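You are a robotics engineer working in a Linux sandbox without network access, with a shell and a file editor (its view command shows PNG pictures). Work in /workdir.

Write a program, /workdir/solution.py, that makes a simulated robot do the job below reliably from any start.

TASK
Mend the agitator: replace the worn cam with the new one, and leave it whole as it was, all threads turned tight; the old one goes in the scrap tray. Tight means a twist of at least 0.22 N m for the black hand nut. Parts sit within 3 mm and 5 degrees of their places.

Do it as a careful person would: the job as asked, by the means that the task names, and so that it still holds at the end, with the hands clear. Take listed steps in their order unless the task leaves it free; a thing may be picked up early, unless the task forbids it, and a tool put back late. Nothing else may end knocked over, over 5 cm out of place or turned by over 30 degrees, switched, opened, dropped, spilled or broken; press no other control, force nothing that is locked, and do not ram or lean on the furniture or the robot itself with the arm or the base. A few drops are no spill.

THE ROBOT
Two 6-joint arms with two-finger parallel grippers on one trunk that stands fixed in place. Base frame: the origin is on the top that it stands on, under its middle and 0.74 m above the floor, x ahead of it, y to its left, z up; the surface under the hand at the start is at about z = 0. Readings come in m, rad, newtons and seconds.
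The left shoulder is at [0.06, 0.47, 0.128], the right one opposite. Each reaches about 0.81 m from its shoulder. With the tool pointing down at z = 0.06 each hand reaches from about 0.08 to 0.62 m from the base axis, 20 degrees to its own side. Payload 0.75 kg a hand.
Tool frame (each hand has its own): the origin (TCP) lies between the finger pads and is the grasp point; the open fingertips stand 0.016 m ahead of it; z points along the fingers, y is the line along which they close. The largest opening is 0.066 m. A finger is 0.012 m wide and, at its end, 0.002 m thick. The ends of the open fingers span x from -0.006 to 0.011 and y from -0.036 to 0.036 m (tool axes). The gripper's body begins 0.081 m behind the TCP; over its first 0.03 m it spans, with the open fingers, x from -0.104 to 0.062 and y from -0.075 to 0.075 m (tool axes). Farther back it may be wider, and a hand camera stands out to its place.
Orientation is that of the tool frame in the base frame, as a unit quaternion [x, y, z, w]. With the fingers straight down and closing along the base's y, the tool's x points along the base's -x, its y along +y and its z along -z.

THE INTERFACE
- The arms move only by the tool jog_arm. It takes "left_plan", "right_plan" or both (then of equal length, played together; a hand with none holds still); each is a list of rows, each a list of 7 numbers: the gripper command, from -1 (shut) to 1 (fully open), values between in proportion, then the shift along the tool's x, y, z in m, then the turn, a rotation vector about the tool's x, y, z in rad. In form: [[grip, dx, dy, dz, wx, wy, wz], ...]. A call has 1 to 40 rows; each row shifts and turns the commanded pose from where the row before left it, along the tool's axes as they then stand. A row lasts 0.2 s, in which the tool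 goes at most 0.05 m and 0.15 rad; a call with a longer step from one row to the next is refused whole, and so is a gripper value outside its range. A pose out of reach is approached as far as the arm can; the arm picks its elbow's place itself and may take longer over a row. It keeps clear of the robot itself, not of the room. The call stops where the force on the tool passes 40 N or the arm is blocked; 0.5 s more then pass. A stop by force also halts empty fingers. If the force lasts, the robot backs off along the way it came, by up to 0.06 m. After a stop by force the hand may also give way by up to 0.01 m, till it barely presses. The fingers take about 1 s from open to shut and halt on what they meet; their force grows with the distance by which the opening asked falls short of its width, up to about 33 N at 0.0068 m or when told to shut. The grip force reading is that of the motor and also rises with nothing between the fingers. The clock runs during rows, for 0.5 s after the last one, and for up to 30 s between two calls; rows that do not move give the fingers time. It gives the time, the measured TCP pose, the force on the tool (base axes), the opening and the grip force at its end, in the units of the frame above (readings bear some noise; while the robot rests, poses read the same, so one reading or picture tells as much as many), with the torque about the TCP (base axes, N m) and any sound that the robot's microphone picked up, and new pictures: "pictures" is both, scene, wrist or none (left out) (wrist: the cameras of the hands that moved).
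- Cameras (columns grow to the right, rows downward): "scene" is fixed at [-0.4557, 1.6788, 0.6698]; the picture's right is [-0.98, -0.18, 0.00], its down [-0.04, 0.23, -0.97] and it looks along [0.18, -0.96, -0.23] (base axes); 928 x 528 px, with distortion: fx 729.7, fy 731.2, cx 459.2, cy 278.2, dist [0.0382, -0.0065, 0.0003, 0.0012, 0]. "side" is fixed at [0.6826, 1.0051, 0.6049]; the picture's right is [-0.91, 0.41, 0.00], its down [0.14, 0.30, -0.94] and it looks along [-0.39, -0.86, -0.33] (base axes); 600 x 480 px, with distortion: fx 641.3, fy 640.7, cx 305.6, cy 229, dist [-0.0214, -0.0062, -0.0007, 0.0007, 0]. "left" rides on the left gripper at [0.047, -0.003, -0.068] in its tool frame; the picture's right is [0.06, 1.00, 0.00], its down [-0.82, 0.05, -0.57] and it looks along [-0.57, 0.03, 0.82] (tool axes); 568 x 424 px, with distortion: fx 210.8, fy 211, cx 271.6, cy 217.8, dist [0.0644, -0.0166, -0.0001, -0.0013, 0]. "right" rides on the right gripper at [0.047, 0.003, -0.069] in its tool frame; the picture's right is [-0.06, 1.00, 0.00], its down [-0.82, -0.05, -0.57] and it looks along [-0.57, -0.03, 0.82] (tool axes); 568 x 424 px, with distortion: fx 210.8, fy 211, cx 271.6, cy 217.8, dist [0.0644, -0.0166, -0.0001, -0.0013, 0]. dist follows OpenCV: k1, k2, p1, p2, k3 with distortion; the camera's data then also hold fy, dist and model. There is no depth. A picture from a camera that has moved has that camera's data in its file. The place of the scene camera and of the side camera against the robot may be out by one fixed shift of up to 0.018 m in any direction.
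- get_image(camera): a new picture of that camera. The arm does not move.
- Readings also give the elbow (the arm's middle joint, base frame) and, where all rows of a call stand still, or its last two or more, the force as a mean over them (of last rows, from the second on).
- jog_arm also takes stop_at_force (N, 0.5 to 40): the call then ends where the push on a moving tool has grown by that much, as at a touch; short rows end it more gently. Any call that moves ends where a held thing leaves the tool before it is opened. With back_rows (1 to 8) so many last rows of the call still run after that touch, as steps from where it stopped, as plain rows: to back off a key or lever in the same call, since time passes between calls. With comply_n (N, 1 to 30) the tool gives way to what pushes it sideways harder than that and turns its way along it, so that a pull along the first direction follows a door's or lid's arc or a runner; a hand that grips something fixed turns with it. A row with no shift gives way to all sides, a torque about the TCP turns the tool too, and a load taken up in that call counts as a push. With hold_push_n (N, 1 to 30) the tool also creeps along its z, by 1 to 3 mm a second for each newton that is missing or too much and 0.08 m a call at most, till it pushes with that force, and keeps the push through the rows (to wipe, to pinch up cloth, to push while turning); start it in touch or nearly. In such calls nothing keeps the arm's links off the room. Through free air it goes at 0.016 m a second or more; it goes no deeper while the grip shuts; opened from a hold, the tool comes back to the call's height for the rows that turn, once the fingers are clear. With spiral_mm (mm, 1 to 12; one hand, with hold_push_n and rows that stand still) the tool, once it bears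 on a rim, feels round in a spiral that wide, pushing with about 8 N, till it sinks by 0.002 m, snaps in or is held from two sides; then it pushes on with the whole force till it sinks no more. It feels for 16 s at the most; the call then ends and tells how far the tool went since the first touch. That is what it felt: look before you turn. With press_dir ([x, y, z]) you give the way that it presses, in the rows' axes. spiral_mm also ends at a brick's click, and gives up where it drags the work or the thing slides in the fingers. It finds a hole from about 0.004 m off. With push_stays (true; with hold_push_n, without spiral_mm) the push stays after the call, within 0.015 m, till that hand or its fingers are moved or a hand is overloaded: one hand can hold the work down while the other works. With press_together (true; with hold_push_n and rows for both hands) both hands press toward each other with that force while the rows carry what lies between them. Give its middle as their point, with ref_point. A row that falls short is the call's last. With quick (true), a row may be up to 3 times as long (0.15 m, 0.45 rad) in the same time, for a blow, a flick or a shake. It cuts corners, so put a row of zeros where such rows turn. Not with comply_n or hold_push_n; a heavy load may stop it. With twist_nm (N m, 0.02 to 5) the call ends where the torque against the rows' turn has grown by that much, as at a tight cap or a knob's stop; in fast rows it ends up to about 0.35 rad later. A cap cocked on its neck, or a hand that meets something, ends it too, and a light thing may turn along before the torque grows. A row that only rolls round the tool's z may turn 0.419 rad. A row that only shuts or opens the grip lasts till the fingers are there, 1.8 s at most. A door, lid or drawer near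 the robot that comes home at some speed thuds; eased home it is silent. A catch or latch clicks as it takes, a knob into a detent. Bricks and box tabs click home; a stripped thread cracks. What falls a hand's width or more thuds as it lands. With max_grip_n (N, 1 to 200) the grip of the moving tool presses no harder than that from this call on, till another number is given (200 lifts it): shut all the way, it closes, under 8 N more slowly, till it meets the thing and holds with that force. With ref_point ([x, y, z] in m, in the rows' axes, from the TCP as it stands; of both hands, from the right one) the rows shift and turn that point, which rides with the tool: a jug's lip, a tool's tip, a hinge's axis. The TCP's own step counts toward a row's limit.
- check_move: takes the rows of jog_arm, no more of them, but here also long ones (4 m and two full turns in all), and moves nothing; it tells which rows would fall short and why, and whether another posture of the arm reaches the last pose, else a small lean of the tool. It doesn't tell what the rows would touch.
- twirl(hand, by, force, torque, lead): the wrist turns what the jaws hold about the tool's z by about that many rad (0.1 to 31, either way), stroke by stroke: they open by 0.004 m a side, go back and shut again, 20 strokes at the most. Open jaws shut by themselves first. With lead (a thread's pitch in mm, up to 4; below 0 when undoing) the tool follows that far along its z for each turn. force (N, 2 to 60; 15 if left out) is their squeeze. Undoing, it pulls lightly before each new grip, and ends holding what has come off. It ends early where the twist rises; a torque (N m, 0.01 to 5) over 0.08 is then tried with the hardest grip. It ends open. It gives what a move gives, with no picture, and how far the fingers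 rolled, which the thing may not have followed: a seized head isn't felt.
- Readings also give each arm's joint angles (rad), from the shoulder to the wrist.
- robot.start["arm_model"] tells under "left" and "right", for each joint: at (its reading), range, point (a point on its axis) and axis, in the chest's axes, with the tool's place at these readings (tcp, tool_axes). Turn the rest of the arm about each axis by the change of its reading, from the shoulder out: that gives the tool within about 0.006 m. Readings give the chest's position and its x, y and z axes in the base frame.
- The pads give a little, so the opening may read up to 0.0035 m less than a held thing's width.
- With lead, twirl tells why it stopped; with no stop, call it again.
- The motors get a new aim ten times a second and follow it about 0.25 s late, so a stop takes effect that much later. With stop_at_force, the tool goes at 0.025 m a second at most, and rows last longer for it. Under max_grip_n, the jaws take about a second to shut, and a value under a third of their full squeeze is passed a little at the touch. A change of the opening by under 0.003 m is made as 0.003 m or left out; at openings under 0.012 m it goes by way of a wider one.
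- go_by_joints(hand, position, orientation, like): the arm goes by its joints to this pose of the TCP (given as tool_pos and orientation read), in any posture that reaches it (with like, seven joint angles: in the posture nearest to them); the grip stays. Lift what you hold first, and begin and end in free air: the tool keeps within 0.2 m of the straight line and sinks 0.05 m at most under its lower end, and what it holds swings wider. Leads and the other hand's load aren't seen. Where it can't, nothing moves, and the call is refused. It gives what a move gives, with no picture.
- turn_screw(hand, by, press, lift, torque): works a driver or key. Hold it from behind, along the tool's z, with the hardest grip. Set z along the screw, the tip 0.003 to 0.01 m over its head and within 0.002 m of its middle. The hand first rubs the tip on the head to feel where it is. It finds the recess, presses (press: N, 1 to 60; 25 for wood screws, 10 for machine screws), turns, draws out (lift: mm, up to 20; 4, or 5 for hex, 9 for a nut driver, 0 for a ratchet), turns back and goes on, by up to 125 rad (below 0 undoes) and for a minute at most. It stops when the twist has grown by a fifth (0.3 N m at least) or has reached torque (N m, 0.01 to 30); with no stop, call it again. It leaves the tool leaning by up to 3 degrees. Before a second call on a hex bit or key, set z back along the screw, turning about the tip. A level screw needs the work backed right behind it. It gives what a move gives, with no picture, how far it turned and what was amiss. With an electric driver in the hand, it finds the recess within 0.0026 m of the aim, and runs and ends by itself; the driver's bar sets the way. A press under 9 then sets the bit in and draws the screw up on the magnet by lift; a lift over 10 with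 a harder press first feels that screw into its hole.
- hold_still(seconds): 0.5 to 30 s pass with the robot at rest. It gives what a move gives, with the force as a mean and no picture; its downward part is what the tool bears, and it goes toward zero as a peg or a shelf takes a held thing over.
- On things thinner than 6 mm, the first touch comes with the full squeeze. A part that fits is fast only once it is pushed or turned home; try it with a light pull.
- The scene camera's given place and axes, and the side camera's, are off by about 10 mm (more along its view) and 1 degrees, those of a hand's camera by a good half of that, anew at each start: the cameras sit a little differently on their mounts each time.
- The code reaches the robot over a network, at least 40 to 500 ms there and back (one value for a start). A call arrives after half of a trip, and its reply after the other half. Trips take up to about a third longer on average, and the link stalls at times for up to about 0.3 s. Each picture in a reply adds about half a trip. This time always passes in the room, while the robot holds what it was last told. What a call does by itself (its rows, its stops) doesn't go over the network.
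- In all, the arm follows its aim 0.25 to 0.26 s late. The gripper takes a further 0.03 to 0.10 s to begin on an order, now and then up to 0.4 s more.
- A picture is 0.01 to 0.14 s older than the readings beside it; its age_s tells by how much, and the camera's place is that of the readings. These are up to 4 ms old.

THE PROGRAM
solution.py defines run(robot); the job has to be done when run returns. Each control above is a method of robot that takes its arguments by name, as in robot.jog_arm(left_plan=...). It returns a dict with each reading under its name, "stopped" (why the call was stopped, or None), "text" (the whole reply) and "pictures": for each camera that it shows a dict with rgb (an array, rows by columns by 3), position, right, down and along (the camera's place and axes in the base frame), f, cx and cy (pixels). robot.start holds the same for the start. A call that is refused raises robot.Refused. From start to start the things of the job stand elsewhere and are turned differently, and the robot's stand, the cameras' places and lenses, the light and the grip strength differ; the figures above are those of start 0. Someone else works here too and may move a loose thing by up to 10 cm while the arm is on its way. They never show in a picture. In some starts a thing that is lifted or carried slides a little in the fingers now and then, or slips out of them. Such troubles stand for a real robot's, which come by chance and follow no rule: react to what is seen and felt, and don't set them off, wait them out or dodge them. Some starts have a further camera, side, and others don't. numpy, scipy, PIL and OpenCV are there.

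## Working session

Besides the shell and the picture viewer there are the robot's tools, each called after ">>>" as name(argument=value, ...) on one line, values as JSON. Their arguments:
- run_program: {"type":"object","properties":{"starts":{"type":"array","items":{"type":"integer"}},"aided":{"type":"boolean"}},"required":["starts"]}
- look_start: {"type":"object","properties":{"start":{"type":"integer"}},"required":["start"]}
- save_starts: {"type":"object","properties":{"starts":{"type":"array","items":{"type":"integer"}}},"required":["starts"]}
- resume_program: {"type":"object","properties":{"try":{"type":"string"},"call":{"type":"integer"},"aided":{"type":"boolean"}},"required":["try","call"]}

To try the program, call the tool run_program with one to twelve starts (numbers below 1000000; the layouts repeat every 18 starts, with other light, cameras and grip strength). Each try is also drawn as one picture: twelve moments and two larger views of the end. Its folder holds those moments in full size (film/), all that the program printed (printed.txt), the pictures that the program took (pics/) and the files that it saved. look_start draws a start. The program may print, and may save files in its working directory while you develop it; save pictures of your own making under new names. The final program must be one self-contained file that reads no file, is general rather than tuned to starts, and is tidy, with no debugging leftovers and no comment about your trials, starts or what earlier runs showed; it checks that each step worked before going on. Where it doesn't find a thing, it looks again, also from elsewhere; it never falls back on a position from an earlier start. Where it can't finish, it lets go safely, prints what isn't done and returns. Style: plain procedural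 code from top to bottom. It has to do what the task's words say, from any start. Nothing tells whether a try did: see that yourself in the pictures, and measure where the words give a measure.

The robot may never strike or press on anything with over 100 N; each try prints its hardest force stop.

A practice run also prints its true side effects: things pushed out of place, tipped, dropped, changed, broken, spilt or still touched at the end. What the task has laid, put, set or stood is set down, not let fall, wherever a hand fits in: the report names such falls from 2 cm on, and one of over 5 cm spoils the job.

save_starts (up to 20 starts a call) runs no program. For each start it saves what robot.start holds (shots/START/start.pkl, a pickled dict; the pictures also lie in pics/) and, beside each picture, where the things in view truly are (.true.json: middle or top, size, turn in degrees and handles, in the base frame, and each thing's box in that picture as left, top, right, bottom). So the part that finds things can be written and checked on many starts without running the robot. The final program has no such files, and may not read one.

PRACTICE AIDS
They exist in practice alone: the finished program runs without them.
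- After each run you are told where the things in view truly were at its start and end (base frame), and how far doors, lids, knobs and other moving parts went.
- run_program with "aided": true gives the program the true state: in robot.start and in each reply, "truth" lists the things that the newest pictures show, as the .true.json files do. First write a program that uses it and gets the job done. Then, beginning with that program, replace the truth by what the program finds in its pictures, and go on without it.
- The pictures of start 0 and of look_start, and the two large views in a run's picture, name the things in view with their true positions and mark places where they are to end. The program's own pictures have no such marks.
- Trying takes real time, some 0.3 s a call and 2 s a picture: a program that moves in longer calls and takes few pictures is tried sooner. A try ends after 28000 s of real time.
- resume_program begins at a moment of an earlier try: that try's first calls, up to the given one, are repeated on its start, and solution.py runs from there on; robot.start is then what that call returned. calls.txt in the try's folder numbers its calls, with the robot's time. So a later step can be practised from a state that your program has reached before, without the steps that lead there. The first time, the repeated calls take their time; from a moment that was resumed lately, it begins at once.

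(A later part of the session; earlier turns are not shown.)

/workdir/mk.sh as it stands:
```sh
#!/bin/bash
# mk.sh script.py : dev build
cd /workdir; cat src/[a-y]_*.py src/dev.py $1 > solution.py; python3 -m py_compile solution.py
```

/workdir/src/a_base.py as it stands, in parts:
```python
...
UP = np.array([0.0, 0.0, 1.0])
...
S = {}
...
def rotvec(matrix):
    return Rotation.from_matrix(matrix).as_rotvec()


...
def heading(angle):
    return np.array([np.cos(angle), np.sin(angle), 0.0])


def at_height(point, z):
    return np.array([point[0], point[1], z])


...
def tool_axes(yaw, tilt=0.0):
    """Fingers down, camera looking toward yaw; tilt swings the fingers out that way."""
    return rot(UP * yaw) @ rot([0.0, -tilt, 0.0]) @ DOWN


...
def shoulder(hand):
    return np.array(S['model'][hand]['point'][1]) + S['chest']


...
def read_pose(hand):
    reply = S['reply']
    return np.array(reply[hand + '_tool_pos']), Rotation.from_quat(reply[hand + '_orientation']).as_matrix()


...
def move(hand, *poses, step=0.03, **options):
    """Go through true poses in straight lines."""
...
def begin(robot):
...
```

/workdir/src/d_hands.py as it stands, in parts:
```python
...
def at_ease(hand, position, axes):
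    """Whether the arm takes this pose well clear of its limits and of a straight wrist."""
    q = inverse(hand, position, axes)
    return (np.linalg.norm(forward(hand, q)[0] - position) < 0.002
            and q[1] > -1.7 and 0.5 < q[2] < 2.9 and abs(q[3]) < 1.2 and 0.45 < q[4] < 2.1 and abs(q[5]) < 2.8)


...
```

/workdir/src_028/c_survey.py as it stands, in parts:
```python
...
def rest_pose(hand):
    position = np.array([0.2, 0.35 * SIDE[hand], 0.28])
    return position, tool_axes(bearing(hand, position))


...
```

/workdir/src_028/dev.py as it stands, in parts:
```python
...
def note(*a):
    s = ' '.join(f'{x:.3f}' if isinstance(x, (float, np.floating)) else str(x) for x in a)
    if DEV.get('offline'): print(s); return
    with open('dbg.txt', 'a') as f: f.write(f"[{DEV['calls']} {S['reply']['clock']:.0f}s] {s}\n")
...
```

```bash
cd /workdir && cat src/c_survey.py src/e_job.py src/dev.py
```

```text
# ---------------------------------------------------------------- looking round

def rest_pose(hand):
    position = np.array([0.2, 0.35 * SIDE[hand], 0.28])
    return position, tool_axes(bearing(hand, position))


def view_pose(hand, point, distance, z, tilt=0.0):
    """A pose that looks at a point from a distance before it, on the line from the shoulder."""
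    yaw = bearing(hand, point)
    distance = min(distance, reach_to(hand, point) - 0.13)
    position = at_height(point, z) - distance * heading(yaw)
    return position, tool_axes(yaw, max(tilt, tilt_to_reach(hand, position, yaw)))


def go_to_rest(hand):
    p, R = pose(hand)
    z = max(p[2], 0.24)
    if joints(hand)[4] < 0.4 or abs(joints(hand)[3]) > 1.5:
        swing(hand, *rest_pose(hand))
    else:
        move(hand, view_pose(hand, p, 0.0, z), view_pose(hand, p, np.clip(reach_to(hand, p) - 0.25, 0, 0.12), z),
             rest_pose(hand))


def calibrate_colour(hand, views):
    """Balance the camera's colours on the cream plastic of the agitator."""
    colours = []
    for pic, fit in views:
        X = np.vstack([circle(0.075, 0.004, 36)[0]] + [circle(AUGER[0], z, 24)[0] for z in (0.07, 0.09, 0.11)])
        X = X[~hidden((pic['eye'] - fit['position']) @ fit['axes'], X, stack_solids(PARTS), -0.002)]
        X = X @ fit['axes'].T + fit['position']
        colours.append(sample(pic['rgb'], project(pic, X[in_view(pic, X)])))
    colours = np.vstack(colours)
    dimmer = colours[colours.max(1) <= np.median(colours.max(1))]
    tint = np.median(dimmer / dimmer.mean(1, keepdims=True), 0)
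    S['balance'][hand] = CREAM / (tint * np.median(colours.mean(1)))


def look_for_agitator(hand, pics):
    for x, y in ((0.22, 0.0), (0.22, -0.12), (0.22, 0.12), (0.34, 0.0), (0.14, 0.0)):
        move(hand, view_pose(hand, (x, y), 0.22, 0.3, np.radians(15)))
        pics.append(photo(hand))
        if calibrate_mount(hand, pics[-3:]):
            fit = find_agitator(aim_picture(pics[-1]))
            if fit:
                return at_height(axis_at(fit, 0.2), 0.0)
    raise Trouble('the agitator was not found')


def calibrate(hand):
    """Calibrate one arm and its camera on a few views of the whole agitator."""
    S['error'][hand] = np.zeros(10)
    pics, views = [take_in(hand, S['robot'].start['pictures'][hand])], []
    place = look_for_agitator(hand, pics)
    for distance, z, tilt in ((0.18, 0.27, 0), (0.2, 0.15, 30), (0.11, 0.23, 10), (0.05, 0.275, 0)):
        move(hand, view_pose(hand, place, distance, z, np.radians(tilt)))
        pics.append(photo(hand))
        calibrate_mount(hand, pics[-6:])
        fit = find_agitator(aim_picture(pics[-1]), place)
        if fit is None:
            raise Trouble('the agitator was lost from view')
        views.append((pics[-1], fit))
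        place, worst = calibrate_arm(hand, views)
        if worst > 1.3:
            raise Trouble('the views of the agitator disagree')
    calibrate_colour(hand, views)
    S['stack'][hand] = upright(place)


def look_at_stack(hand):
    """Find the agitator's axis afresh, from wider off if it is not where it was."""
    near = S['stack'][hand]['position']
    for distance, z, span in ((0.02, 0.25, 0.03), (0.12, 0.27, 0.13), (0.02, 0.28, 0.13), (0.2, 0.28, 0.2)):
        move(hand, view_pose(hand, near, distance, z))
        fit = find_stack(photo(hand), S['on'], near, span)
        if fit:
            S['stack'][hand] = fit
            return fit
    raise Trouble('the agitator was not seen with the parts that it should carry')


def table_map(pic, centre, z, cover=None):
    """Points of a level plane, and where it shows bare table or something dark and colourless."""
    points, colours, seen = plan_view(pic, at_height(centre, z), 0.24, MAP_STEP, cover=cover)
    logs = np.log(cv2.blur(colours, (3, 3)) + 8)
    if seen.mean() < 0.1:
        raise Trouble('the table is out of view')
    warm = seen & (logs[..., 0] - logs[..., 2] > 0.2)
    change = logs - np.median(logs[warm if warm.mean() > 0.03 else seen], 0)
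    light = change.mean(2)
    tint = np.linalg.norm(change - light[..., None], axis=2)
    return points, seen & (tint < 0.17) & (np.abs(light) < 0.55), seen & (tint > 0.12) & (light < -0.3)


def room_in(mask):
    """How far each point of a map is from the edge of the mask."""
    return cv2.distanceTransform(np.pad(mask, 1).astype(np.uint8), cv2.DIST_L2, 5)[1:-1, 1:-1] * MAP_STEP


def free_spots(hand):
    """Places on the bare table with room for a part and for the hand, those near the agitator first."""
    spots = []
    for x, y, least in ((0.04, 0.23, 0.06), (0.28, 0.42, 0.06), (0.08, 0.25, 0.05), (0.3, 0.3, 0.05)):
        centre = np.array([x, y * SIDE[hand], 0.0])
        move(hand, view_pose(hand, centre, 0.05, 0.3))
        points, bare, _ = table_map(photo(hand), centre, 0.0)
        way = np.linalg.norm(points - S['stack'][hand]['position'], axis=2)
        reach = reach_to(hand, points)
        good = ((room_in(bare) > least) & (way > 0.16) & (np.linalg.norm(points, axis=2) > 0.18)
                & (reach > 0.17) & (reach < 0.42) & (points[..., 0] > -0.03))
        while good.any() and len(spots) < 3:
            spots.append(points[good][np.argmin(way[good])])
            good &= np.linalg.norm(points - spots[-1], axis=2) > 0.07
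        if spots:
            note('spots', np.array(spots) * 1e3)  # dev
            return spots
    raise Trouble('there is no free place on the table')


def tray_in(pic, near):
    """The middle of the scrap tray's floor: the deepest point of a dark patch of the tray's width."""
    points, bare, dark = table_map(pic, near, 0.02)
    dark = cv2.morphologyEx(dark.astype(np.uint8), cv2.MORPH_CLOSE, np.ones((5, 5)))
    room = room_in(binary_fill_holes(dark))
    room[np.linalg.norm(points - S['stack'][pic['hand']]['position'], axis=2) < 0.12] = 0
    for _, _, patch in blobs(room > 0.045, 1):
        deepest = room[patch].max()
        centre = points[patch & (room > deepest - 0.004)].mean(0)
        around = np.abs(np.linalg.norm(points - centre, axis=2) - 0.105) < 0.01
        if deepest < 0.075 and bare[around].mean() > 0.25 and dark[np.linalg.norm(points - centre, axis=2) < 0.05].mean() > 0.5:
            return at_height(centre, TRAY_FLOOR)
    return None


def look_for_tray(hand):
    for x, y in ((0.26, 0.27), (0.16, 0.25), (0.36, 0.22), (0.32, 0.4)):
        centre = np.array([x, y * SIDE[hand], 0.0])
        move(hand, view_pose(hand, centre, 0.08, 0.3))
        tray = tray_in(photo(hand), centre)
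        if tray is not None:
            note('tray', tray * 1e3, tr('scrap'))  # dev
            return tray
    raise Trouble('the scrap tray was not found')


def see_part(hand, name, near, span, find=find_part):
    """Look from where the hand is for a part that stands about."""
    pic = photo(hand)
    fit = find(pic, name, near, span)
    note('see', name, fit and (middle_of(fit) * 1e3, fit['axes'][:, 2], round(fit['share'], 2), fit['count'], fit['colour']), tr(name))  # dev
    return fit and dict(fit, dogs=dog_angle(pic, fit))


def look_for_part(hand, name, find=find_part):
    """Find a part where it was last seen, else on this hand's side of the table. Two views have to agree."""
    foot = S['stack'][hand]['position']
    places = [S['place'][name]] if name in S['place'] else []
    places += [np.array([x, y * SIDE[hand], 0.0]) for x, y in ((0.25, 0.28), (0.08, 0.22), (0.3, 0.42), (0.02, 0.33))]
    places += [foot + [x, y * SIDE[hand], 0.0] for x, y in ((0.0, 0.14), (0.12, 0.1), (-0.1, 0.06), (0.0, -0.08))]
    for near in places:
        move(hand, view_pose(hand, near, 0.02, 0.26))
        first = see_part(hand, name, at_height(near, 0.0), 0.16, find)
        if first:
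            move(hand, view_pose(hand, middle_of(first), 0.06, 0.235))
            fit = see_part(hand, name, at_height(middle_of(first), 0.0), 0.04, find)
            if fit and np.linalg.norm((middle_of(fit) - middle_of(first))[:2]) < 0.012:
                S['place'][name] = at_height(middle_of(fit), 0.0)
                return fit
    raise Trouble(f'the {name} was not found')


# ---------------------------------------------------------------- the job

def make_ready(hand, name):
    """The helping hand holds the agitator, except while the cam is changed."""
    helper = OTHER[S['worker']]
    if hand == helper:
        let_go_of_agitator()
    elif not S['holding'] and name != 'new cam':
        hold_agitator(helper)
    S['spots'] = free_spots(hand)


def fetch(hand, name):
    (take_off if name in S['on'] else pick_up)(hand, name)


def set_up(hand, name):
    calibrate(hand)


def put_aside(hand, name):
    if name in S['on']:
        make_ready(hand, name)
        take_off(hand, name)
        park(hand)
        check_standing(hand, name)


def scrap(hand, name):
    make_ready(hand, name)
    tray = look_for_tray(hand)
    fetch(hand, name)
    lay_in_tray(hand, tray)
    check_standing(hand, name)
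    if np.linalg.norm(look_for_tray(hand) - S['place'][name]) > 0.04:
        raise Trouble(f'the {name} is not in the scrap tray')


def mount(hand, name):
    make_ready(hand, name)
    look_at_stack(hand)
    fetch(hand, name)
    put_on(hand, name)


def see_dogs(hand, name):
    """Where the seated cam's dogs point, and the turn that brings them midway between the vanes."""
    stack, pic = look_at_stack(hand), photo(hand)
    fit = find_part(pic, name, axis_at(stack, PARTS[name][1]), 0.006, stack['axes'])
    if fit is None:
        raise Trouble(f'the {name} is not seen in its place')
    dogs = seated_dog_angle(pic, fit)
    return dogs, wrap(vane_angle(pic, stack) + np.pi / 4 - dogs, np.pi / 2)


def align(hand, name):
    """Turn the seated cam till its dogs stand midway between the vanes, as the worn ones did."""
    dogs, amiss = see_dogs(hand, name)
    for tries in range(5):
        note('align', np.degrees(amiss), tr(name, 'base', 'auger'))  # dev
        if abs(amiss) < np.radians(1.8 + 0.4 * tries):
            break
        stack = line_up_over_stack(hand, 0.0)
        yaw = yaw_of(pose(hand)[1])
        roll_to_yaw(hand, yaw + wrap(dogs + np.pi / 4 + amiss / 2 - yaw, np.pi / 2) - amiss / 2)
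        reach_down(hand, stack, PARTS[name][1] + PINCH_HEIGHT[name])
        shut_on(hand, name, axis_at(stack, PARTS[name][1]), stack['axes'][:, 2])
        roll_to_yaw(hand, yaw_of(pose(hand)[1]) + amiss)
        open_from(hand, name)
        leave_stack(hand, name, stack)
        dogs, amiss = see_dogs(hand, name)
    if abs(amiss) > np.radians(4):
        print(f'The {name} sits in its place, but may not be turned as the worn one was.')


def inspect(hand, name):
    """See that the agitator still stands whole now that nothing holds it."""
    look_at_stack(hand)


def get_clear(hand):
    """Bring a hand up from wherever it is, and set down what it carries."""
    if hand in S['held'] and (S['held'][hand]['name'] in S['on'] or grip_width(hand) < 0.02):
        del S['held'][hand]
    if hand not in S['held']:
        set_grip(hand, OPENING)
    creep(hand, PINCH, upright(at_height(pose(hand)[0] + pose(hand)[1] @ PINCH, 0.0)), max(pose(hand)[0][2], 0.24), step=0.012)
    roll(hand, 0.0)
    if hand in S['held']:
        move(hand, view_pose(hand, pose(hand)[0], 0.06, 0.25))
        park(hand)
        shift(hand, 0.1 * UP)
    go_to_rest(hand)


def recover(hand, name):
    """After a mishap, get the hands clear, see whether the part is on the agitator, and else stand it up."""
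    get_clear(hand)
    if not S['pressing']:
        let_go_of_agitator()
        go_to_rest(OTHER[hand])
    if name:
        S['on'] = [part for part in S['on'] if part != name]
        look_at_stack(hand)
        if see_on_stack(hand, name):
            S['on'].append(name)
        else:
            let_go_of_agitator()
            stand_up(hand, name)
        note('recovered', S['on'], tr(name, 'base'))  # dev
        go_to_rest(hand)


def attempt(step, hand, name):
    """Do a step; after a mishap get clear and try again."""
    for tries in range(TRIES):
        try:
            if tries:
                recover(hand, name)
            step(hand, name)
            go_to_rest(hand)
            return
        except Trouble as trouble:
            note('TROUBLE', step.__name__, hand, name, trouble)  # dev
            save_state('trouble')  # dev
            if tries == TRIES - 1:
                raise


def steps():
    worker = S['worker']
    return [(put_aside, worker, 'cap'), (put_aside, worker, 'nut'), (put_aside, worker, 'ring'),
            (scrap, 'right', 'worn cam'), (mount, 'left', 'new cam'), (align, worker, 'new cam'),
            (mount, worker, 'ring'), (mount, worker, 'nut'), (mount, worker, 'cap')]


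def get_ready(robot):
    begin(robot)
    S.update(on=['worn cam', 'ring', 'nut', 'cap'], worker='right', holding=None, pressing=False, spots=[], done=0)
    for hand in HANDS:
        move(hand, rest_pose(hand))
    for hand in HANDS:
        attempt(set_up, hand, None)
    S['worker'] = min(HANDS, key=lambda hand: reach_to(hand, S['stack'][hand]['position']))


def work():
    for step, hand, name in steps()[S['done']:]:
        save_state()  # dev
        note('=====', step.__name__, hand, name)  # dev
        attempt(step, hand, name)
        S['done'] += 1
    save_state()  # dev
    let_go_of_agitator()
    attempt(inspect, S['worker'], None)


def let_go_safely():
    """Set down what is carried and bring both hands to rest, the helping hand last."""
    for hand in sorted(HANDS, key=lambda hand: hand == S['holding']):
        try:
            if hand == S['holding']:
                let_go_of_agitator()
            else:
                get_clear(hand)
        except Trouble as trouble:
            print(f'The {hand} hand did not get clear: {trouble}.')


def run(robot):
    try:
        get_ready(robot)
        work()
    except Exception as trouble:
        note('GAVE UP', traceback.format_exc()[-900:])  # dev
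        let_go_safely()
        left = [f"{step.__name__.replace('_', ' ')} the {name}" for step, _, name in steps()[S['done']:]]
        print(f"Stopped because {trouble}. Not done: {', '.join(left + ['the last look at the agitator'])}.")
    else:
        note('DONE')  # dev
        print('The agitator is mended, and the worn cam lies in the scrap tray.')
import pickle, os, time
np.set_printoptions(precision=2, suppress=True, linewidth=250)
DEV = dict(calls=0, pics=0, truth={}, on=True)
def note(*a):
    s = ' '.join(f'{x:.3f}' if isinstance(x, (float, np.floating)) else str(x) for x in a)
    if DEV.get('offline'): print(s); return
    with open('dbg.txt', 'a') as f: f.write(f"[{DEV['calls']} {S['reply']['clock']:.0f}s] {s}\n")
def dev_call(name, arguments, reply):
    DEV['calls'] += 1
    for t in reply.get('truth') or []:
        if 'centre' in t: DEV['truth'][t['name']] = t
    ex = [l for l in reply['text'].split('\n') if not l.startswith(('left_', 'right_', 'left joints', 'right joints', 'chest', 'clock', 'taken', 'stops so far'))]
    if ex: note('   >>', name, {k: v for k, v in arguments.items() if 'plan' not in k}, ex)
def dev_photo(pic):
    DEV['pics'] += 1; pic['n'] = DEV['pics']
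    d = {k: v for k, v in pic.items()}; d['rgb'] = pic['rgb'].astype(np.float16)
    d['S'] = {k: v for k, v in S.items() if k not in ('robot', 'reply')}; d['truth'] = dict(DEV['truth'])
    d['reply'] = {k: v for k, v in S['reply'].items() if k not in ('pictures',)}
    d['calls'] = DEV['calls']
    pickle.dump(d, open(f"p{pic['n']:03d}.pkl", 'wb'))
def dev_fit(pic, shape, fit):
    if DEV.get('offline'): DEV.setdefault('fits', []).append((pic, fit)); return
    if 'n' in pic:
        X, found, normals = fit['edges']
        with open(f"p{pic['n']:03d}.fit", 'ab') as f: pickle.dump((project(pic, X @ fit['axes'].T + fit['position']), found), f)
NAMES = {'base': 'agitator base', 'auger': 'agitator auger', 'worn cam': 'worn cam', 'new cam': 'new cam', 'ring': 'thrust ring', 'nut': 'black hand nut', 'cap': 'blue softener cap', 'scrap': 'scrap tray'}
def tr(*names):
    out = []
    for n in names:
        t = DEV['truth'].get(NAMES[n])
        if t: out.append(f"{n}:{[round(v*1000) for v in t['centre']]} y{t['yaw']:.0f} t{t['tilt']}")
    return ' | '.join(out)
def show(h, tag='', *names):
    r = S['reply']; p, R = pose(h)
    note(tag, h, p * 1e3, 'z', np.degrees(R[:2, 2]), 'yaw', np.degrees(yaw_of(R)), 'F', r[h + '_force'], 'Tz', r[h + '_torque'][2], 'w', r[h + '_grip_width'] * 1e3, r[h + '_grasp_force'], tr(*names))
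def save_state(name='state'):
    pickle.dump(({k: v for k, v in S.items() if k not in ('robot', 'reply')}, DEV), open(f"{name}_{DEV['calls']}.pkl", 'wb'))
def load_state(robot, f):
    s, d = pickle.load(open(f, 'rb')); S.clear(); S.update(s); S.update(robot=robot, reply=robot.start); DEV.update(d)

def dev_creep(hand, point, line, lag):
    h, a = along(hand, point, line); R = pose(hand)[1]
    note('     creep', f'{h*1e3:.1f}', (a @ R)[:2] * 1e3, f'lag {lag*1e3:.1f}', np.degrees(line['axes'][:, 2] @ R)[:2], 'Fz', S['reply'][hand + '_force'][2])
def dev_stack(hand, f):
    note('stack', hand, f and (f['position'] * 1e3, np.degrees(f['axes'][:2, 2]), round(f['share'], 2), f['count']), tr('base'))
import warnings, traceback
def _warn(message, category, filename, lineno, file=None, line=None):
    note('WARNING', message, ''.join(traceback.format_stack()[-7:-2])[-600:])
warnings.showwarning = _warn
```

```bash
cd /workdir && cat src/b_fit.py
```

```text
# ---------------------------------------------------------------- fitting round things to a picture

def channel(pic, name):
    """An image in which the named colour is bright; 'rgb' is the picture itself."""
    if name not in pic:
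        pic[name] = pic['rgb'] @ np.float32({'white': (-0.5, 0, 1), 'blue': (-1, 0, 1), 'green': (-0.5, 1, -0.5)}[name])
    return pic[name]


def hidden(eye, points, solids, margin=0.0):
    """Which points are hidden from the eye by upright cylinders on the axis."""
    d = eye - points
    a = (d[:, :2] ** 2).sum(1) + 1e-12
    b = (points[:, :2] * d[:, :2]).sum(1)
    c = (points[:, :2] ** 2).sum(1)
    rise = np.where(np.abs(d[:, 2]) < 1e-9, 1e-9, d[:, 2])
    out = np.zeros(len(points), bool)
    for r, foot, top, _ in solids:
        square = b * b - a * (c - (r + margin) ** 2)
        root = np.sqrt(np.maximum(square, 0))
        t0, t1 = (foot - margin - points[:, 2]) / rise, (top + margin - points[:, 2]) / rise
        enter = np.maximum(np.maximum((-b - root) / a, np.minimum(t0, t1)), 0)
        leave = np.minimum(np.minimum((-b + root) / a, np.maximum(t0, t1)), 1)
        out |= (square > 0) & (leave > enter)
    return out


def circle(r, z, n=72):
    """Points, tangents and outward directions of a level circle."""
    t = (np.arange(n) + 0.5) * 2 * np.pi / n
    out = np.stack([np.cos(t), np.sin(t), 0 * t], 1)
    return r * out + z * UP, np.cross(UP, out), out


def flanks(eye, solid, n):
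    """The two straight lines of a cylinder's silhouette."""
    r, foot, top, _ = solid
    half = np.arccos(min(1.0, r / max(np.hypot(eye[0], eye[1]), 1e-6)))
    z = np.outer(foot + (top - foot) * (np.arange(n if half > 0.3 else 0) + 0.5) / max(n, 1), UP)
    out = [heading(np.arctan2(eye[1], eye[0]) + sense * half) for sense in (-1, 1)]
    return joined([(r * u + z, 0 * z + UP, 0 * z + u) for u in out])


def outline(eye, solid, n=72, sides=8):
    """The silhouette of a cylinder."""
    r, foot, top, _ = solid
    X, T, out = circle(r, 0.0, n)
    facing = out @ eye > r
    upper = ~facing if eye[2] > top else facing
    lower = ~facing if eye[2] < foot else facing
    return joined([only((X + top * UP, T, out + UP), upper), only((X + foot * UP, T, out - UP), lower),
                   flanks(eye, solid, sides)])


def face_edges(eye, solid):
    """The near rim of a cylinder's top face and its bore, unless the face is seen edge on."""
    r, _, top, bore = solid
    rim = circle(r, top, 64)
    edge = joined([only(rim, rim[2] @ eye > r), circle(bore, top, int(16 + 1600 * bore))])
    return edge if eye[2] > top + 0.2 * np.hypot(eye[0], eye[1]) else only(edge, slice(0))


def solid_outline(eye, solid):
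    return outline(eye, solid, 64, int((solid[2] - solid[1]) / 0.004))


def part_edges(eye, name):
    """What shows of a part whose underside is at the origin, and in which colour it is sought."""
    r, foot, top, bore = PARTS[name]
    solid = (r, 0.0, top - foot, bore)
    if name != 'cap':
        return [('green' if name == 'new cam' else 'rgb', solid_outline(eye, solid)), ('rgb', face_edges(eye, solid))]
    hole = circle(*CAP_HOLE, 20)
    at_rim = hole[0] + (eye - hole[0]) * (top - foot - CAP_HOLE[1]) / max(eye[2] - CAP_HOLE[1], 1e-3)
    return [('blue', outline(eye, solid, 72, 8)), ('rgb', only(hole, np.hypot(*at_rim.T[:2]) < bore - 0.001))]


def gather_edges(pic, shape, position, axes, reach, cover):
    """Model points of a shape that should be in view, with the edges found near them."""
    seen = []
    for colour, (X, T, out) in shape(axes.T @ (pic['eye'] - position)):
        world = X @ axes.T + position
        pixels, normals = edge_normals(pic, world, T @ axes.T, out @ axes.T)
        free = in_view(pic, world, cover)
        found, strength = find_edges(channel(pic, colour), pixels[free], normals[free], reach)
        seen.append((X[free], found, normals[free], (strength > 5) & inside(pic, found, 2)))
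    return tuple(np.concatenate(column) for column in zip(*seen))


def in_view(pic, points, cover=None):
    """Which points lie in the picture, clear of a cover (a fit and its solid), and between or clear of the fingers."""
    pixels, (p, R) = project(pic, points), pic['tool']
    free = (np.abs((points - p) @ R[:, 1]) < pic['width'] / 2 + 0.002) | ~lookup(finger_mask(pic), pixels)
    free &= inside(pic, pixels) & ((points - pic['eye']) @ pic['axes'][:, 2] > 0.01)
    if cover is not None:
        position, axes = cover['position'], cover['axes']
        free &= ~hidden((pic['eye'] - position) @ axes, (points - position) @ axes, [cover['solid']], 0.002)
    return free


def fit_shape(pic, shape, position, axes, spread, reaches=(5, 3, 2), cover=None):
    """Fit the place and turn of a thing. spread tells how far each of the six may be from the guess."""
    spread, x = np.array(spread), np.zeros(6)

    def placed(x):
        return position + axes @ x[:3], axes @ rot(x[3:])

    def off(x):
        p, R = placed(x)
        return ((project(pic, X @ R.T + p) - found) * normals).sum(1)

    for reach in reaches:
        X, found, normals, good = gather_edges(pic, shape, *placed(x), reach, cover)
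        expected = len(X)
        X, found, normals = X[good], found[good], normals[good]
        if len(X) < 12:
            return dict(position=position, axes=axes, share=0.0, count=0)
        scale = max(0.35, reach / 8)
        for _ in range(6):
            r = off(x)
            J = np.array([(off(x + 1e-6 * e) - r) / 1e-6 for e in np.eye(6)]).T
            weight = 0.1 / (scale ** 2 + r ** 2)
            x = x - np.linalg.solve(J.T @ (weight[:, None] * J) + np.diag(spread ** -2.0),
                                    J.T @ (weight * r) + x / spread ** 2)
    close = np.abs(off(x)) < 0.8
    p, R = placed(x)
    fit = dict(position=p, axes=R, share=close.sum() / expected, count=int(close.sum()), edges=(X, found, normals))
    dev_fit(pic, shape, fit)  # dev
    return fit


def plan_view(pic, centre, span, step, axes=np.eye(3), cover=None):
    """The picture laid out on a plane: its points, their colours, and which of them are seen."""
    s = np.arange(-round(span / step), round(span / step) + 1) * step
    points = centre + s[None, :, None] * axes[:, 0] + s[:, None, None] * axes[:, 1]
    pixels = project(pic, points).astype(np.float32)
    colours = cv2.remap(pic['rgb'], pixels, None, cv2.INTER_LINEAR, borderMode=cv2.BORDER_REPLICATE)
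    return points, colours, in_view(pic, points.reshape(-1, 3), cover).reshape(points.shape[:2])


def edge_field(colours):
    """Each pixel's edge as a complex number: its size is the sureness, its angle twice that of the normal."""
    colours = cv2.GaussianBlur(np.sqrt(colours + 10), (0, 0), 1.2)
    change = cv2.Sobel(colours, -1, 1, 0) + 1j * cv2.Sobel(colours, -1, 0, 1)
    return (change ** 2).sum(2) / ((np.abs(change) ** 2).sum(2) + 0.5)


def circle_centres(pic, centre, radii, span, axes=np.eye(3), most=4):
    """The likeliest centres of concentric circles on a plane, within span of a point."""
    step = max(0.0005, np.linalg.norm(centre - pic['eye']) / 260, span / 200)
    points, colours, seen = plan_view(pic, centre, span + max(radii), step, axes)
    field = edge_field(colours) * seen
    n = int(max(radii) / step) + 4
    y, x = np.mgrid[-n:n + 1, -n:n + 1]
    band = sum(np.exp(-0.5 * ((np.hypot(x, y) - r / step) / 1.2) ** 2) / np.sqrt(r) for r in radii)
    wave = band / band.sum() * np.exp(2j * np.arctan2(y, x))
    score = sum(cv2.filter2D(part(field).copy(), -1, part(wave).copy(), borderType=cv2.BORDER_CONSTANT)
                for part in (np.real, np.imag))
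    score[np.linalg.norm(points - centre, axis=2) > span] = 0
    peaks = (score == cv2.dilate(score, np.ones((9, 9)))) & (score > max(0.06, 0.4 * score.max()))
    return points[peaks][np.argsort(-score[peaks])[:most]]


def colour_fits(name, rgb):
    """Whether colours could be those of the part's top face."""
    red, green, blue = np.moveaxis(np.asarray(rgb, float) + 4, -1, 0)
    return {'new cam': (green > 1.12 * red) & (green > 1.05 * blue),
            'cap': (blue > 1.25 * red) & (blue > 0.98 * green),
            'worn cam': (red > 1.22 * blue) & (red > green) & (red < 190),
            'ring': (red < 1.18 * blue) & (blue < 1.4 * red) & (green < 1.12 * blue) & (green > 65),
            'nut': (green < 115) & (red < 1.35 * blue) & (blue < 1.5 * red)}[name]


def fit_part(pic, name, position, axes, spread):
    """Fit a part, placed by the middle of its underside; gives None unless outline and colour agree."""
    r, foot, top, bore = PARTS[name]
    height = top - foot
    fit = fit_shape(pic, lambda eye: part_edges(eye, name), position, axes, spread)
    eye = (pic['eye'] - fit['position']) @ fit['axes']
    if eye[2] - height > 0.6 * np.hypot(eye[0], eye[1]):
        face, least = circle((r + bore) / 2 if name != 'cap' else 0.8 * r, height, 24)[0], 0.65
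    else:
        face = np.vstack([circle(r, z * height, 24)[0] for z in (0.15, 0.5, 0.85)])
        face, least = face[face[:, :2] @ unit(eye[:2]) > 0.5 * r], 0.25 if name == 'new cam' else 0.5
    face = face @ fit['axes'].T + fit['position']
    face = face[in_view(pic, face)]
    if fit['count'] < 30 or fit['share'] < 0.45 or len(face) < 8:
        return None
    colours = sample(pic['rgb'], project(pic, face))
    fit['colour'] = np.median(colours, 0)  # dev
    return dict(fit, solid=(r, 0.0, height, bore)) if colour_fits(name, colours).mean() > least else None


def merit(fit):
    return fit['share'] * fit['count']


def best_of(fits):
    return max(filter(None, fits), key=merit, default=None)


def find_part(pic, name, near, span, axes=np.eye(3), rises=(0.0,), lean=0.02, possible=bool):
    """A part that stands along the axes' z, with its underside within span of near."""
    r, foot, top, bore = PARTS[name]
    lift = (top - foot) * axes[:, 2]
    guesses = [centre - lift for rise in rises
               for centre in circle_centres(pic, near + lift + rise * axes[:, 2], (r, bore), span, axes)]
    fits = [fit_part(pic, name, guess, axes, (0.01, 0.01, 0.006, lean, lean, 1e-5)) for guess in [near] + guesses]
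    return best_of(fit for fit in fits if fit and possible(fit))


def lying_guesses(pic, name, near, span):
    """Likely poses of a part on its side, by how well the picture's edges run along its outline."""
    r, foot, top, _ = PARTS[name]
    points, colours, seen = plan_view(pic, at_height(near, r), span, 0.002)
    points = points[seen & (cv2.dilate(colour_fits(name, colours).astype(np.uint8), np.ones((7, 7))) > 0)]
    field, half = edge_field(pic['rgb']), np.linspace(-0.5, 0.5, 7)
    around = np.pi * np.r_[half, [0.5] * 3, -half, [-0.5] * 3, -1 - half][:, None, None]
    lengthwise = (top - foot) / 2 * np.r_[[1] * 7, 0.5, 0, -0.5, [-1] * 7, -0.5, 0, 0.5, [1] * 7][:, None, None]
    rated = []
    for angle in np.radians(np.arange(0, 360, 10)):
        axis = heading(angle)
        middles = points[(pic['eye'] - points) @ axis > 0]
        across = unit(np.cross(axis, pic['eye'] - middles))
        line = project(pic, middles + lengthwise * axis
                       + r * (np.sin(around) * across + np.cos(around) * np.cross(across, axis)))
        piece = np.diff(line, axis=0) @ [1, 1j]
        match = -(lookup(field, (line[1:] + line[:-1]) / 2) * piece.conj() ** 2).real / (np.abs(piece) + 1e-6)
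        rated.append(np.c_[match.sum(0) / np.abs(piece).sum(0), middles, 0.03 * axis + 0 * middles])
    rated = np.vstack(rated)
    for _ in range(6):
        if len(rated):
            best = rated[np.argmax(rated[:, 0])]
            rated = rated[np.linalg.norm(rated[:, 1:] - best[1:], axis=1) > 0.012]
            axis = unit(best[4:])
            yield best[1:4] - (top - foot) / 2 * axis, np.array([UP, np.cross(axis, UP), axis]).T


def dog_angle(pic, fit, radius=0.0232):
    """The direction of one of the new cam's four white dogs."""
    X, _, out = circle(radius, DOG_TOP)
    blue = sample(pic['rgb'][..., 2], project(pic, X + fit['position']))
    return np.angle((blue * (out[:, 0] + 1j * out[:, 1]) ** 4).sum()) / 4


def hole_contrast(pic, fit, z):
    """How much a small spot stands out from its surroundings at a height on a fitted axis."""
    colours = np.log(plan_view(pic, axis_at(fit, z), 0.01, 0.0025, fit['axes'])[1] + 10)
    return np.linalg.norm(colours - cv2.medianBlur(colours, 5), axis=2)[3:6, 3:6].max()


def upside_down(pic, name, fit):
    """The cap then shows its hole on top, and the new cam's dogs slant the other way; the rest are alike both ways up."""
    if name == 'cap':
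        note('   cap tell', hole_contrast(pic, fit, fit['solid'][2]), hole_contrast(pic, fit, CAP_HOLE[1]))  # dev
        return hole_contrast(pic, fit, fit['solid'][2]) > max(0.5, hole_contrast(pic, fit, CAP_HOLE[1]))
    return name == 'new cam' and wrap(dog_angle(pic, fit, 0.025) - dog_angle(pic, fit, 0.0222), np.pi / 2) < 0


def stands_out(pic, name, fit):
    """Whether the part's colour ends at the fitted outline, as it does not on wood grain or on a larger thing."""
    r, _, top, _ = fit['solid']
    rims = np.vstack([circle(r, z, 24)[0] for z in (0.0, top)]) @ fit['axes'].T + fit['position']
    outside = np.ones(pic['rgb'].shape[:2], np.uint8)
    cv2.fillConvexPoly(outside, cv2.convexHull(project(pic, rims).round().astype(np.int32)), 0)
    away = cv2.distanceTransform(outside, cv2.DIST_L2, 3)
    around = cv2.blur(pic['rgb'], (3, 3))[(away > 2) & (away < 5) & ~finger_mask(pic)]
    alike = colour_fits(name, around) & (around.mean(1) < 1.1 * np.median(pic['rgb'][away == 0].mean(1)))
    return alike.sum() < (0.35 if name == 'worn cam' else 0.15) * len(alike)


def find_fallen(pic, name, near, span):
    """A part that stands either way up, leans or lies on its side."""
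    def possible(fit):
        return fit and (merit(fit) > 65 or stands_out(pic, name, fit))

    lying = [fit_part(pic, name, position, axes, (0.004, 0.01, 0.01, 0.2, 0.1, 1e-5))
             for position, axes in lying_guesses(pic, name, near, span)]
    standing = (find_part(pic, name, near, span, possible=possible)
                or find_part(pic, name, near, span, lean=0.15, possible=possible))
    fit = best_of([*filter(possible, lying), standing])
    if fit and fit['axes'][2, 2] > 0.7 and upside_down(pic, name, fit):
        fit.update(position=axis_at(fit, fit['solid'][2]), axes=fit['axes'] * [1, -1, -1])
    return fit


def stack_solids(parts):
    return [AUGER, POST, POST_TOP, THREAD, PIN] + [PARTS[name] for name in parts]


def disc_edges(eye, solids):
    rim = outline(eye, DISC, 120, 0)
    hub = [(0.031, 0.05, 0.127, 0), (0.04, 0.006, 0.05, 0), (0.086, 0.008, 0.03 if eye[2] < 0.2 else 0.009, 0)]
    return only(rim, ~hidden(eye, rim[0], hub) & ~hidden(eye, rim[0], solids, 0.002))


def stack_edges(eye, parts):
    """What shows of the agitator with these parts on it."""
    solids = stack_solids(parts)
    pieces = [edges(eye, PARTS[name]) for name in parts[-2:] for edges in (solid_outline, face_edges)]
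    pieces += [flanks(eye, THREAD, 5), flanks(eye, PIN, 5)]
    if len(parts) < 2:
        pieces += [circle(AUGER[0], AUGER[2]), circle(POST[0], POST[2], 36), flanks(eye, POST, 8)]
    if len(parts) == 2:
        pieces.append(circle(POST_TOP[0], POST_TOP[2], 36))
    edge = joined(pieces)
    return [('white', disc_edges(eye, solids)), ('rgb', only(edge, ~hidden(eye, edge[0], solids, -0.0004)))]


def fit_foot(pic, stack, cover=None):
    """The agitator's axis moved to where its foot is now."""
    fit = fit_shape(pic, lambda eye: [('white', disc_edges(eye, [AUGER]))], stack['position'], stack['axes'],
                    (0.01, 0.01, 1e-5 if cover else 0.001, 1e-5, 1e-5, 1e-5), (8, 4, 2), cover)
    return fit if fit['share'] > 0.5 and fit['count'] >= 15 else None


def fit_stack(pic, parts, near, cover=None):
    """The agitator's axis with these parts on it. The foot, which stands out best, is fitted first."""
    foot = fit_foot(pic, upright(at_height(near, 0.0)), cover)
    fit = foot and fit_shape(pic, lambda eye: stack_edges(eye, parts), foot['position'], np.eye(3),
                             (0.003, 0.003, 0.002, 0.005, 0.005, 1e-5), (4, 3, 2), cover)
    return fit if fit and fit['share'] > 0.5 else None


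def find_stack(pic, parts, near, span):
    centres = circle_centres(pic, at_height(near, DISC[2]), DISC[:1], span, most=8)
    fit = best_of(fit_stack(pic, parts, centre) for centre in [near, *centres])
    return fit if fit and fit['count'] > 60 else None


def vane_angle(pic, stack):
    """The direction of one of the foot's four vanes, whose upper edges show as bright ridges."""
    score = 0
    for r, z in np.linspace((0.044, 0.043), (0.08, 0.029), 10):
        X, across, _ = circle(r, z, 360)
        left, ridge, right = (np.log(sample(pic['rgb'], project(pic, stack['position'] + X + s * across)).mean(1) + 10)
                              for s in (-0.004, 0.0, 0.004))
        free = ~hidden(pic['eye'] - stack['position'], X, [(0.031, 0.05, 0.15, 0)]) & in_view(pic, stack['position'] + X)
        score = score + free * np.clip(ridge - (left + right) / 4 - np.maximum(left, right) / 2, -0.1, 0.2)
    score = sum(np.roll(score.reshape(4, 90).sum(0), k) for k in range(-2, 3))
    note('   vane', score.max())  # dev
    return np.radians(np.argmax(score) + 0.5)


def seated_dog_angle(pic, fit, z=0.01):
    """The direction of one of the new cam's dogs on the agitator, from where they hide its green side."""
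    eye = pic['eye'] - fit['position']
    X, _, out = circle(PARTS['new cam'][0], z, 360)
    X = X[out @ unit(at_height(eye, 0.0)) > 0.6]
    red, green, _ = sample(pic['rgb'], project(pic, X + fit['position'])).T
    sight = (X + np.linspace(0.0005, DOG_TOP - z, 4)[:, None, None] * (eye - X) / (eye[2] - z)) @ [1, 1j, 0]
    angles = np.radians(np.arange(0, 90, 0.5))
    behind = [(np.abs(sight) < np.interp(wrap(np.angle(sight) - angle, np.pi / 2), *DOG_SHAPE)).any(0)
              for angle in angles]
    return angles[np.argmax(np.corrcoef((red + 10) / (green + 10), behind)[0, 1:])]


def axis_at(fit, z):
    """The point of a fitted axis that lies z above its foot."""
    return fit['position'] + z * fit['axes'][:, 2]


def middle_of(fit):
    return axis_at(fit, fit['solid'][2] / 2)


def upright(position):
    return dict(position=position, axes=np.eye(3))


def whole_agitator(eye):
    cap = PARTS['cap']
    return [('white', disc_edges(eye, stack_solids(PARTS))), ('blue', outline(eye, cap))]


def blobs(mask, least):
    count, labels, stats, centres = cv2.connectedComponentsWithStats(mask.astype(np.uint8))
    order = sorted(range(1, count), key=lambda i: -stats[i, 4])
    return [(centres[i], stats[i, 4], labels == i) for i in order[:8] if stats[i, 4] >= least]


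def on_bench(point):
    return 0.03 < point[0] < 0.5 and abs(point[1]) < 0.45


def find_agitator(pic, near=None):
    """The whole agitator, found by its blue cap and proved by the outlines of cap and foot."""
    blue = colour_fits('cap', cv2.blur(pic['rgb'], (3, 3))) & ~finger_mask(pic)
    guesses = [at_height(on_plane(pic, centre, 0.205), 0.0) for centre, _, _ in blobs(blue, 150)]
    fits = [fit_shape(pic, whole_agitator, guess, np.eye(3), (0.05, 0.05, 0.02, 0.06, 0.06, 1e-5), (25, 16, 8, 4, 2))
            for guess in filter(on_bench, guesses + ([] if near is None else [near]))]
    return best_of(fit for fit in fits if fit['share'] > 0.55 and fit['count'] > 70)


def calibrate_arm(hand, views):
    """Find the joints' errors that make the agitator stand upright, on the table, at one place."""
    spread = np.array([1e-4, 0.015, 0.02, 0.035, 0.035, 0.03, 0.02, 0.03, 0.004, 0.012])
    usual = np.array([0, 0, 0.005, 0, 0, 0, 0, 0.01, 0, 0])

    def misfit(x):
        out = []
        for pic, fit in views:
            X, found, normals = fit['edges']
            out.append(((project(aim_picture(pic, x[:-2]), X + [*x[-2:], 0]) - found) * normals).sum(1))
        return np.r_[np.concatenate(out), 2 * (x[:-2] - usual) / spread]

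    guess = np.r_[usual, views[-1][1]['position'][:2]]
    result = least_squares(misfit, guess, loss='soft_l1', x_scale=0.01)
    S['error'][hand] = result.x[:-2]
    ends = np.cumsum([len(fit['edges'][0]) for _, fit in views])
    worst = max(np.median(np.abs(r)) for r in np.split(result.fun, ends)[:-1])
    note('arm', hand, np.degrees(result.x[:6]), result.x[6:8], result.x[8] * 1e3, np.degrees(result.x[9]), 'at', result.x[-2:] * 1e3, 'worst', worst)  # dev
    return at_height(result.x[-2:], 0.0), worst
```

```bash
cd /workdir && ls runs | tail -15; grep -nE "TROUBLE|WARNING|recovered|GAVE|take fallen|leave |>>|=====|spots" runs/029_start113/dbg.txt | cut -c1-260 | sed -n 1,110p
```

```text
028_start94
028_start95
028_start97
029_start109
029_start112
029_start113
029_start114
029_start115
029_start116
029_start117
029_start120
029_start121
029_start123
029_start124
029_start131
19:[24 37s] ===== put_aside right cap
25:[37 61s] spots [[  46. -203.    0.]
42:[54 82s]    >> jog_arm {} ['heard: pop']
47:[59 86s] leave cap [ 0.   -1.64] [-0.01 -0.    1.  ]
48:[62 94s]    >> jog_arm {'stop_at_force': 4} ["stopped in row 7 (right hand): the force on the tool changed by as much as was asked; the commanded pose now lies on the row's line, as far along as the tool got"]
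51:[67 102s] ===== put_aside right nut
52:[69 104s] spots [[ 127. -266.    0.]
77:[126 205s] leave nut [ 0.   -0.89] [-0.01  0.    1.  ]
78:[127 208s]    >> jog_arm {} ['stopped in row 9 (right hand): the held thing left the tool; the commanded pose is now the measured one']
79:[127 208s] TROUBLE put_aside right nut the nut slipped out of the fingers
99:[158 248s] spots [[  40. -293.    0.]
101:[158 248s] take fallen [ -0.99 -25.  ] (np.float64(0.7898111614822354), (np.float64(0.3039712363378594), np.float64(0.9526800741285986), np.float64(-0.001470998831094539)))
114:[172 268s] leave nut [-45.  50.] [0.16 0.21 0.97]
115:[173 271s]    >> jog_arm {} ["right hand out of reach, approached as far as the arm can: row 13 (row 13: the arm would meet the robot's body; short by 0.023 m and 0.0 rad)"]
116:[174 272s]    >> jog_arm {} ["right hand out of reach, approached as far as the arm can: row 1 (row 1: the arm would meet the robot's body; short by 0.009 m and 0.0 rad)"]
117:[175 273s]    >> jog_arm {'stop_at_force': 4} ["right hand out of reach, approached as far as the arm can: row 1 (row 1: the arm would meet the robot's body; short by 0.005 m and 0.0 rad)"]
119:[176 274s]    >> jog_arm {'stop_at_force': 4} ["right hand out of reach, approached as far as the arm can: row 1 (row 1: the arm would meet the robot's body; short by 0.005 m and 0.0 rad)"]
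121:[177 275s]    >> jog_arm {'stop_at_force': 4} ["right hand out of reach, approached as far as the arm can: row 1 (row 1: the arm would meet the robot's body; short by 0.005 m and 0.0 rad)"]
123:[177 275s] TROUBLE put_aside right nut something is in the way of the nut
137:[192 291s]    >> jog_arm {} ['heard: thud', 'stopped in row 1 (right hand): the held thing left the tool; the commanded pose is now the measured one']
138:[192 291s] TROUBLE put_aside right nut the nut slipped out of the fingers
143:[207 313s] spots [[ 115. -263.    0.]
145:[207 313s] take fallen [ 0. -0.] (np.float64(0.0), (np.float64(-0.0012179983573459194), np.float64(-0.011676056800758339), np.float64(0.9999310907145486)))
154:[217 327s]    >> jog_arm {} ["right hand out of reach, approached as far as the arm can: row 1 (row 1: the arm would meet the robot's body; short by 0.006 m and 0.0 rad)"]
156:[217 327s] TROUBLE put_aside right nut the fingers met something on their way down
177:[248 361s] spots [[ 133. -269.    0.]
179:[248 361s] take fallen [ 0. -0.] (np.float64(0.0), (np.float64(-0.002909792151737715), np.float64(-0.01321702232454901), np.float64(0.9999084175215779)))
187:[257 372s]    >> jog_arm {} ["right hand out of reach, approached as far as the arm can: row 1 (row 1: the arm would meet the robot's body; short by 0.007 m and 0.0 rad)"]
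189:[257 372s] TROUBLE put_aside right nut the fingers met something on their way down
190:[257 372s] GAVE UP Traceback (most recent call last):
```

```bash
cd /workdir && grep -rl "check_move" --include=*.py . | head; grep -rh "check_move" runs/*/calls.txt | head -5; grep -rh -A6 "check_move" runs/*/dbg.txt runs/*/printed.txt 2>/dev/null | head -30
```

```text
(no output)
```

```bash
cd /workdir && sed -n 76,160p runs/029_start113/dbg.txt | cut -c1-230 | grep -v creep
cat > k1.py <<'EOF'
def run(robot):
    begin(robot)
    S.update(on=[], holding=None)
    hand = 'right'
    move(hand, rest_pose(hand))
    first = True
    for reach in (0.10, 0.12, 0.14, 0.16, 0.18, 0.22):
        for b in (20, 60, 100):
            line = []
            for lean in (-35, 0, 25, 50):
                for yaw in (-135, -90, -45, 0, 45, 90, 135):
                    pos = at_height(shoulder(hand) + reach * heading(np.radians(b)), 0.026)
                    axes = tool_axes(np.radians(b + yaw), np.radians(lean))
                    if not at_ease(hand, pos, axes):
                        line.append('.')
                        continue
                    p0, R0 = read_pose(hand)
                    up = pos + 0.1 * UP
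                    rows = [[1.0] + list(map(float, np.r_[R0.T @ (up - p0), rotvec(R0.T @ axes)])), [1.0] + list(map(float, np.r_[axes.T @ (pos - up), 0, 0, 0]))]
                    r = robot.check_move(right_plan=rows)
                    bad = 'short' in r['text']
                    if first or (bad and first is None):
                        note({k: v for k, v in r.items() if k != 'pictures'})
                        first = None if first else False
                    with open('texts.txt', 'a') as f: f.write(f'{reach} {b} {lean} {yaw} ' + repr(r['text']) + '\n')
                    line.append('X' if bad else 'o')
                line.append(' ')
            note(reach, b, ''.join(line))
EOF
./mk.sh k1.py
```

```text
[126 205s] held nut [ 0.16 -0.05 27.59] [0.89 0.52] 0.683 82 [42.09 42.99 42.06]
[126 205s] leave nut [ 0.   -0.89] [-0.01  0.    1.  ]
[127 208s]    >> jog_arm {} ['stopped in row 9 (right hand): the held thing left the tool; the commanded pose is now the measured one']
[127 208s] TROUBLE put_aside right nut the nut slipped out of the fingers
[149 233s] eased left [ 183.1  -118.6   103.42] z [ 11.52 -56.07] yaw -78.397 F [-0.4, 0.2, 7.2] Tz -0.010 w 46.800 29.500 
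[150 234s] opened left [ 182.7  -118.07   95.67] z [ 11.61 -55.98] yaw -78.301 F [0.4, -0.2, 1.1] Tz 0.000 w 65.800 0.100 base:[180, -118, 96] y-80 t0 | scrap:[263, -328, 15] y-93 t0
[154 243s] see nut (array([ 113.11, -291.65,   15.36]), array([-0.33, -0.94,  0.  ]), np.float64(1.0), 74, array([52.33, 53.37, 51.41], dtype=float32)) nut:[114, -293, 16] y161 t90
[156 245s] see nut (array([ 113.62, -291.39,   14.26]), array([-0.3 , -0.95,  0.  ]), np.float64(0.92), 116, array([52.26, 51.77, 50.07], dtype=float32)) nut:[114, -293, 16] y161 t90
[158 248s] spots [[  40. -293.    0.]
 [ -29. -254.    0.]]
[158 248s] take fallen [ -0.99 -25.  ] (np.float64(0.7898111614822354), (np.float64(0.3039712363378594), np.float64(0.9526800741285986), np.float64(-0.001470998831094539)))
[160 252s]      settle [-1.66 -0.29 -4.26] [ 0.44 -0.06  0.14]
[161 254s]      settle [ 0.53 -0.71  1.96] [-0.1   0.16  0.29]
[162 254s] see nut (array([ 114.08, -291.66,   14.96]), array([-0.33, -0.95,  0.01]), np.float64(0.93), 69, array([48.  , 48.48, 47.71], dtype=float32)) nut:[114, -293, 16] y161 t90
[171 264s] shut right [ 115.52 -287.16   25.91] z [ -7.69 -22.86] yaw 71.903 F [1.5, -0.1, 0.8] Tz 0.000 w 32.800 33.500 nut:[114, -292, 16] y161 t90 | base:[180, -118, 96] y-80 t0
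[172 268s] leave nut [-45.  50.] [0.16 0.21 0.97]
[173 271s]    >> jog_arm {} ["right hand out of reach, approached as far as the arm can: row 13 (row 13: the arm would meet the robot's body; short by 0.023 m and 0.0 rad)"]
[174 272s]    >> jog_arm {} ["right hand out of reach, approached as far as the arm can: row 1 (row 1: the arm would meet the robot's body; short by 0.009 m and 0.0 rad)"]
[175 273s]    >> jog_arm {'stop_at_force': 4} ["right hand out of reach, approached as far as the arm can: row 1 (row 1: the arm would meet the robot's body; short by 0.005 m and 0.0 rad)"]
[175 273s] set down 73.276
[176 274s]    >> jog_arm {'stop_at_force': 4} ["right hand out of reach, approached as far as the arm can: row 1 (row 1: the arm would meet the robot's body; short by 0.005 m and 0.0 rad)"]
[176 274s] set down 73.276
[177 275s]    >> jog_arm {'stop_at_force': 4} ["right hand out of reach, approached as far as the arm can: row 1 (row 1: the arm would meet the robot's body; short by 0.005 m and 0.0 rad)"]
[177 275s] set down 73.276
[177 275s] TROUBLE put_aside right nut something is in the way of the nut
[192 291s]    >> jog_arm {} ['heard: thud', 'stopped in row 1 (right hand): the held thing left the tool; the commanded pose is now the measured one']
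[192 291s] TROUBLE put_aside right nut the nut slipped out of the fingers
[203 308s] see nut (array([  71.9 , -338.66,   13.37]), array([-0.01, -0.01,  1.  ]), np.float64(0.88), 104, array([67.73, 69.24, 68.33], dtype=float32)) nut:[73, -338, 11] y144 t0
[205 310s] see nut (array([  72.07, -338.02,   11.94]), array([-0.  , -0.01,  1.  ]), np.float64(0.83), 100, array([74.97, 76.43, 75.51], dtype=float32)) nut:[73, -338, 11] y144 t0
[207 313s] spots [[ 115. -263.    0.]
 [  13. -287.    0.]]
[207 313s] take fallen [ 0. -0.] (np.float64(0.0), (np.float64(-0.0012179983573459194), np.float64(-0.011676056800758339), np.float64(0.9999310907145486)))
[209 316s]      settle [-0.72 -2.4  -0.71] [-0.14 -0.1  -0.07]
[210 319s]      settle [0.5  0.95 1.41] [-0.08  0.22  0.33]
[211 321s]      settle [ 0.39  0.32 -0.12] [-0.23 -0.34 -0.33]
[212 321s] see nut (array([  73.22, -337.97,   10.41]), array([-0., -0.,  1.]), np.float64(0.7), 85, array([63.07, 64.05, 62.68], dtype=float32)) nut:[73, -338, 11] y144 t0
[217 327s]    >> jog_arm {} ["right hand out of reach, approached as far as the arm can: row 1 (row 1: the arm would meet the robot's body; short by 0.006 m and 0.0 rad)"]
[217 327s] TROUBLE put_aside right nut the fingers met something on their way down
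```

>>> run_program(starts=[113], aided=true)

```text
start 113: the program ran to its end; ended at 94 s after 331 calls; force stops 0; side effects: none; picture: runs/030_start113/film.png
truly, at the start (base frame, m): agitator base middle [0.18, -0.115, 0.096], turned -80.0 degrees; agitator auger middle [0.18, -0.115, 0.09], turned -80.0 degrees; new cam middle [0.245, 0.235, 0.016], turned -90.0 degrees; thrust ring middle [0.18, -0.115, 0.153], turned -80.0 degrees; black hand nut middle [0.18, -0.115, 0.169], turned -80.0 degrees; blue softener cap middle [0.18, -0.115, 0.201], turned -80.0 degrees; worn cam middle [0.18, -0.115, 0.136], turned -80.0 degrees; scrap tray top [0.263, -0.328, 0.005], turned -93.0 degrees; scrap tray middle [0.263, -0.328, 0.015], turned -93.0 degrees; spares tray middle [0.265, 0.19, 0.007], turned -90.0 degrees
truly, at the end (base frame, m): agitator base middle [0.18, -0.115, 0.096], turned -80.0 degrees; agitator auger middle [0.18, -0.115, 0.09], turned -80.0 degrees; new cam middle [0.245, 0.235, 0.016], turned -90.0 degrees; thrust ring middle [0.18, -0.115, 0.153], turned -80.0 degrees; black hand nut middle [0.18, -0.115, 0.169], turned -80.0 degrees; blue softener cap middle [0.18, -0.115, 0.201], turned -80.0 degrees; worn cam middle [0.18, -0.115, 0.136], turned -80.0 degrees; scrap tray top [0.263, -0.328, 0.005], turned -93.0 degrees; scrap tray middle [0.263, -0.328, 0.015], turned -93.0 degrees; spares tray middle [0.265, 0.19, 0.007], turned -90.0 degrees
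```

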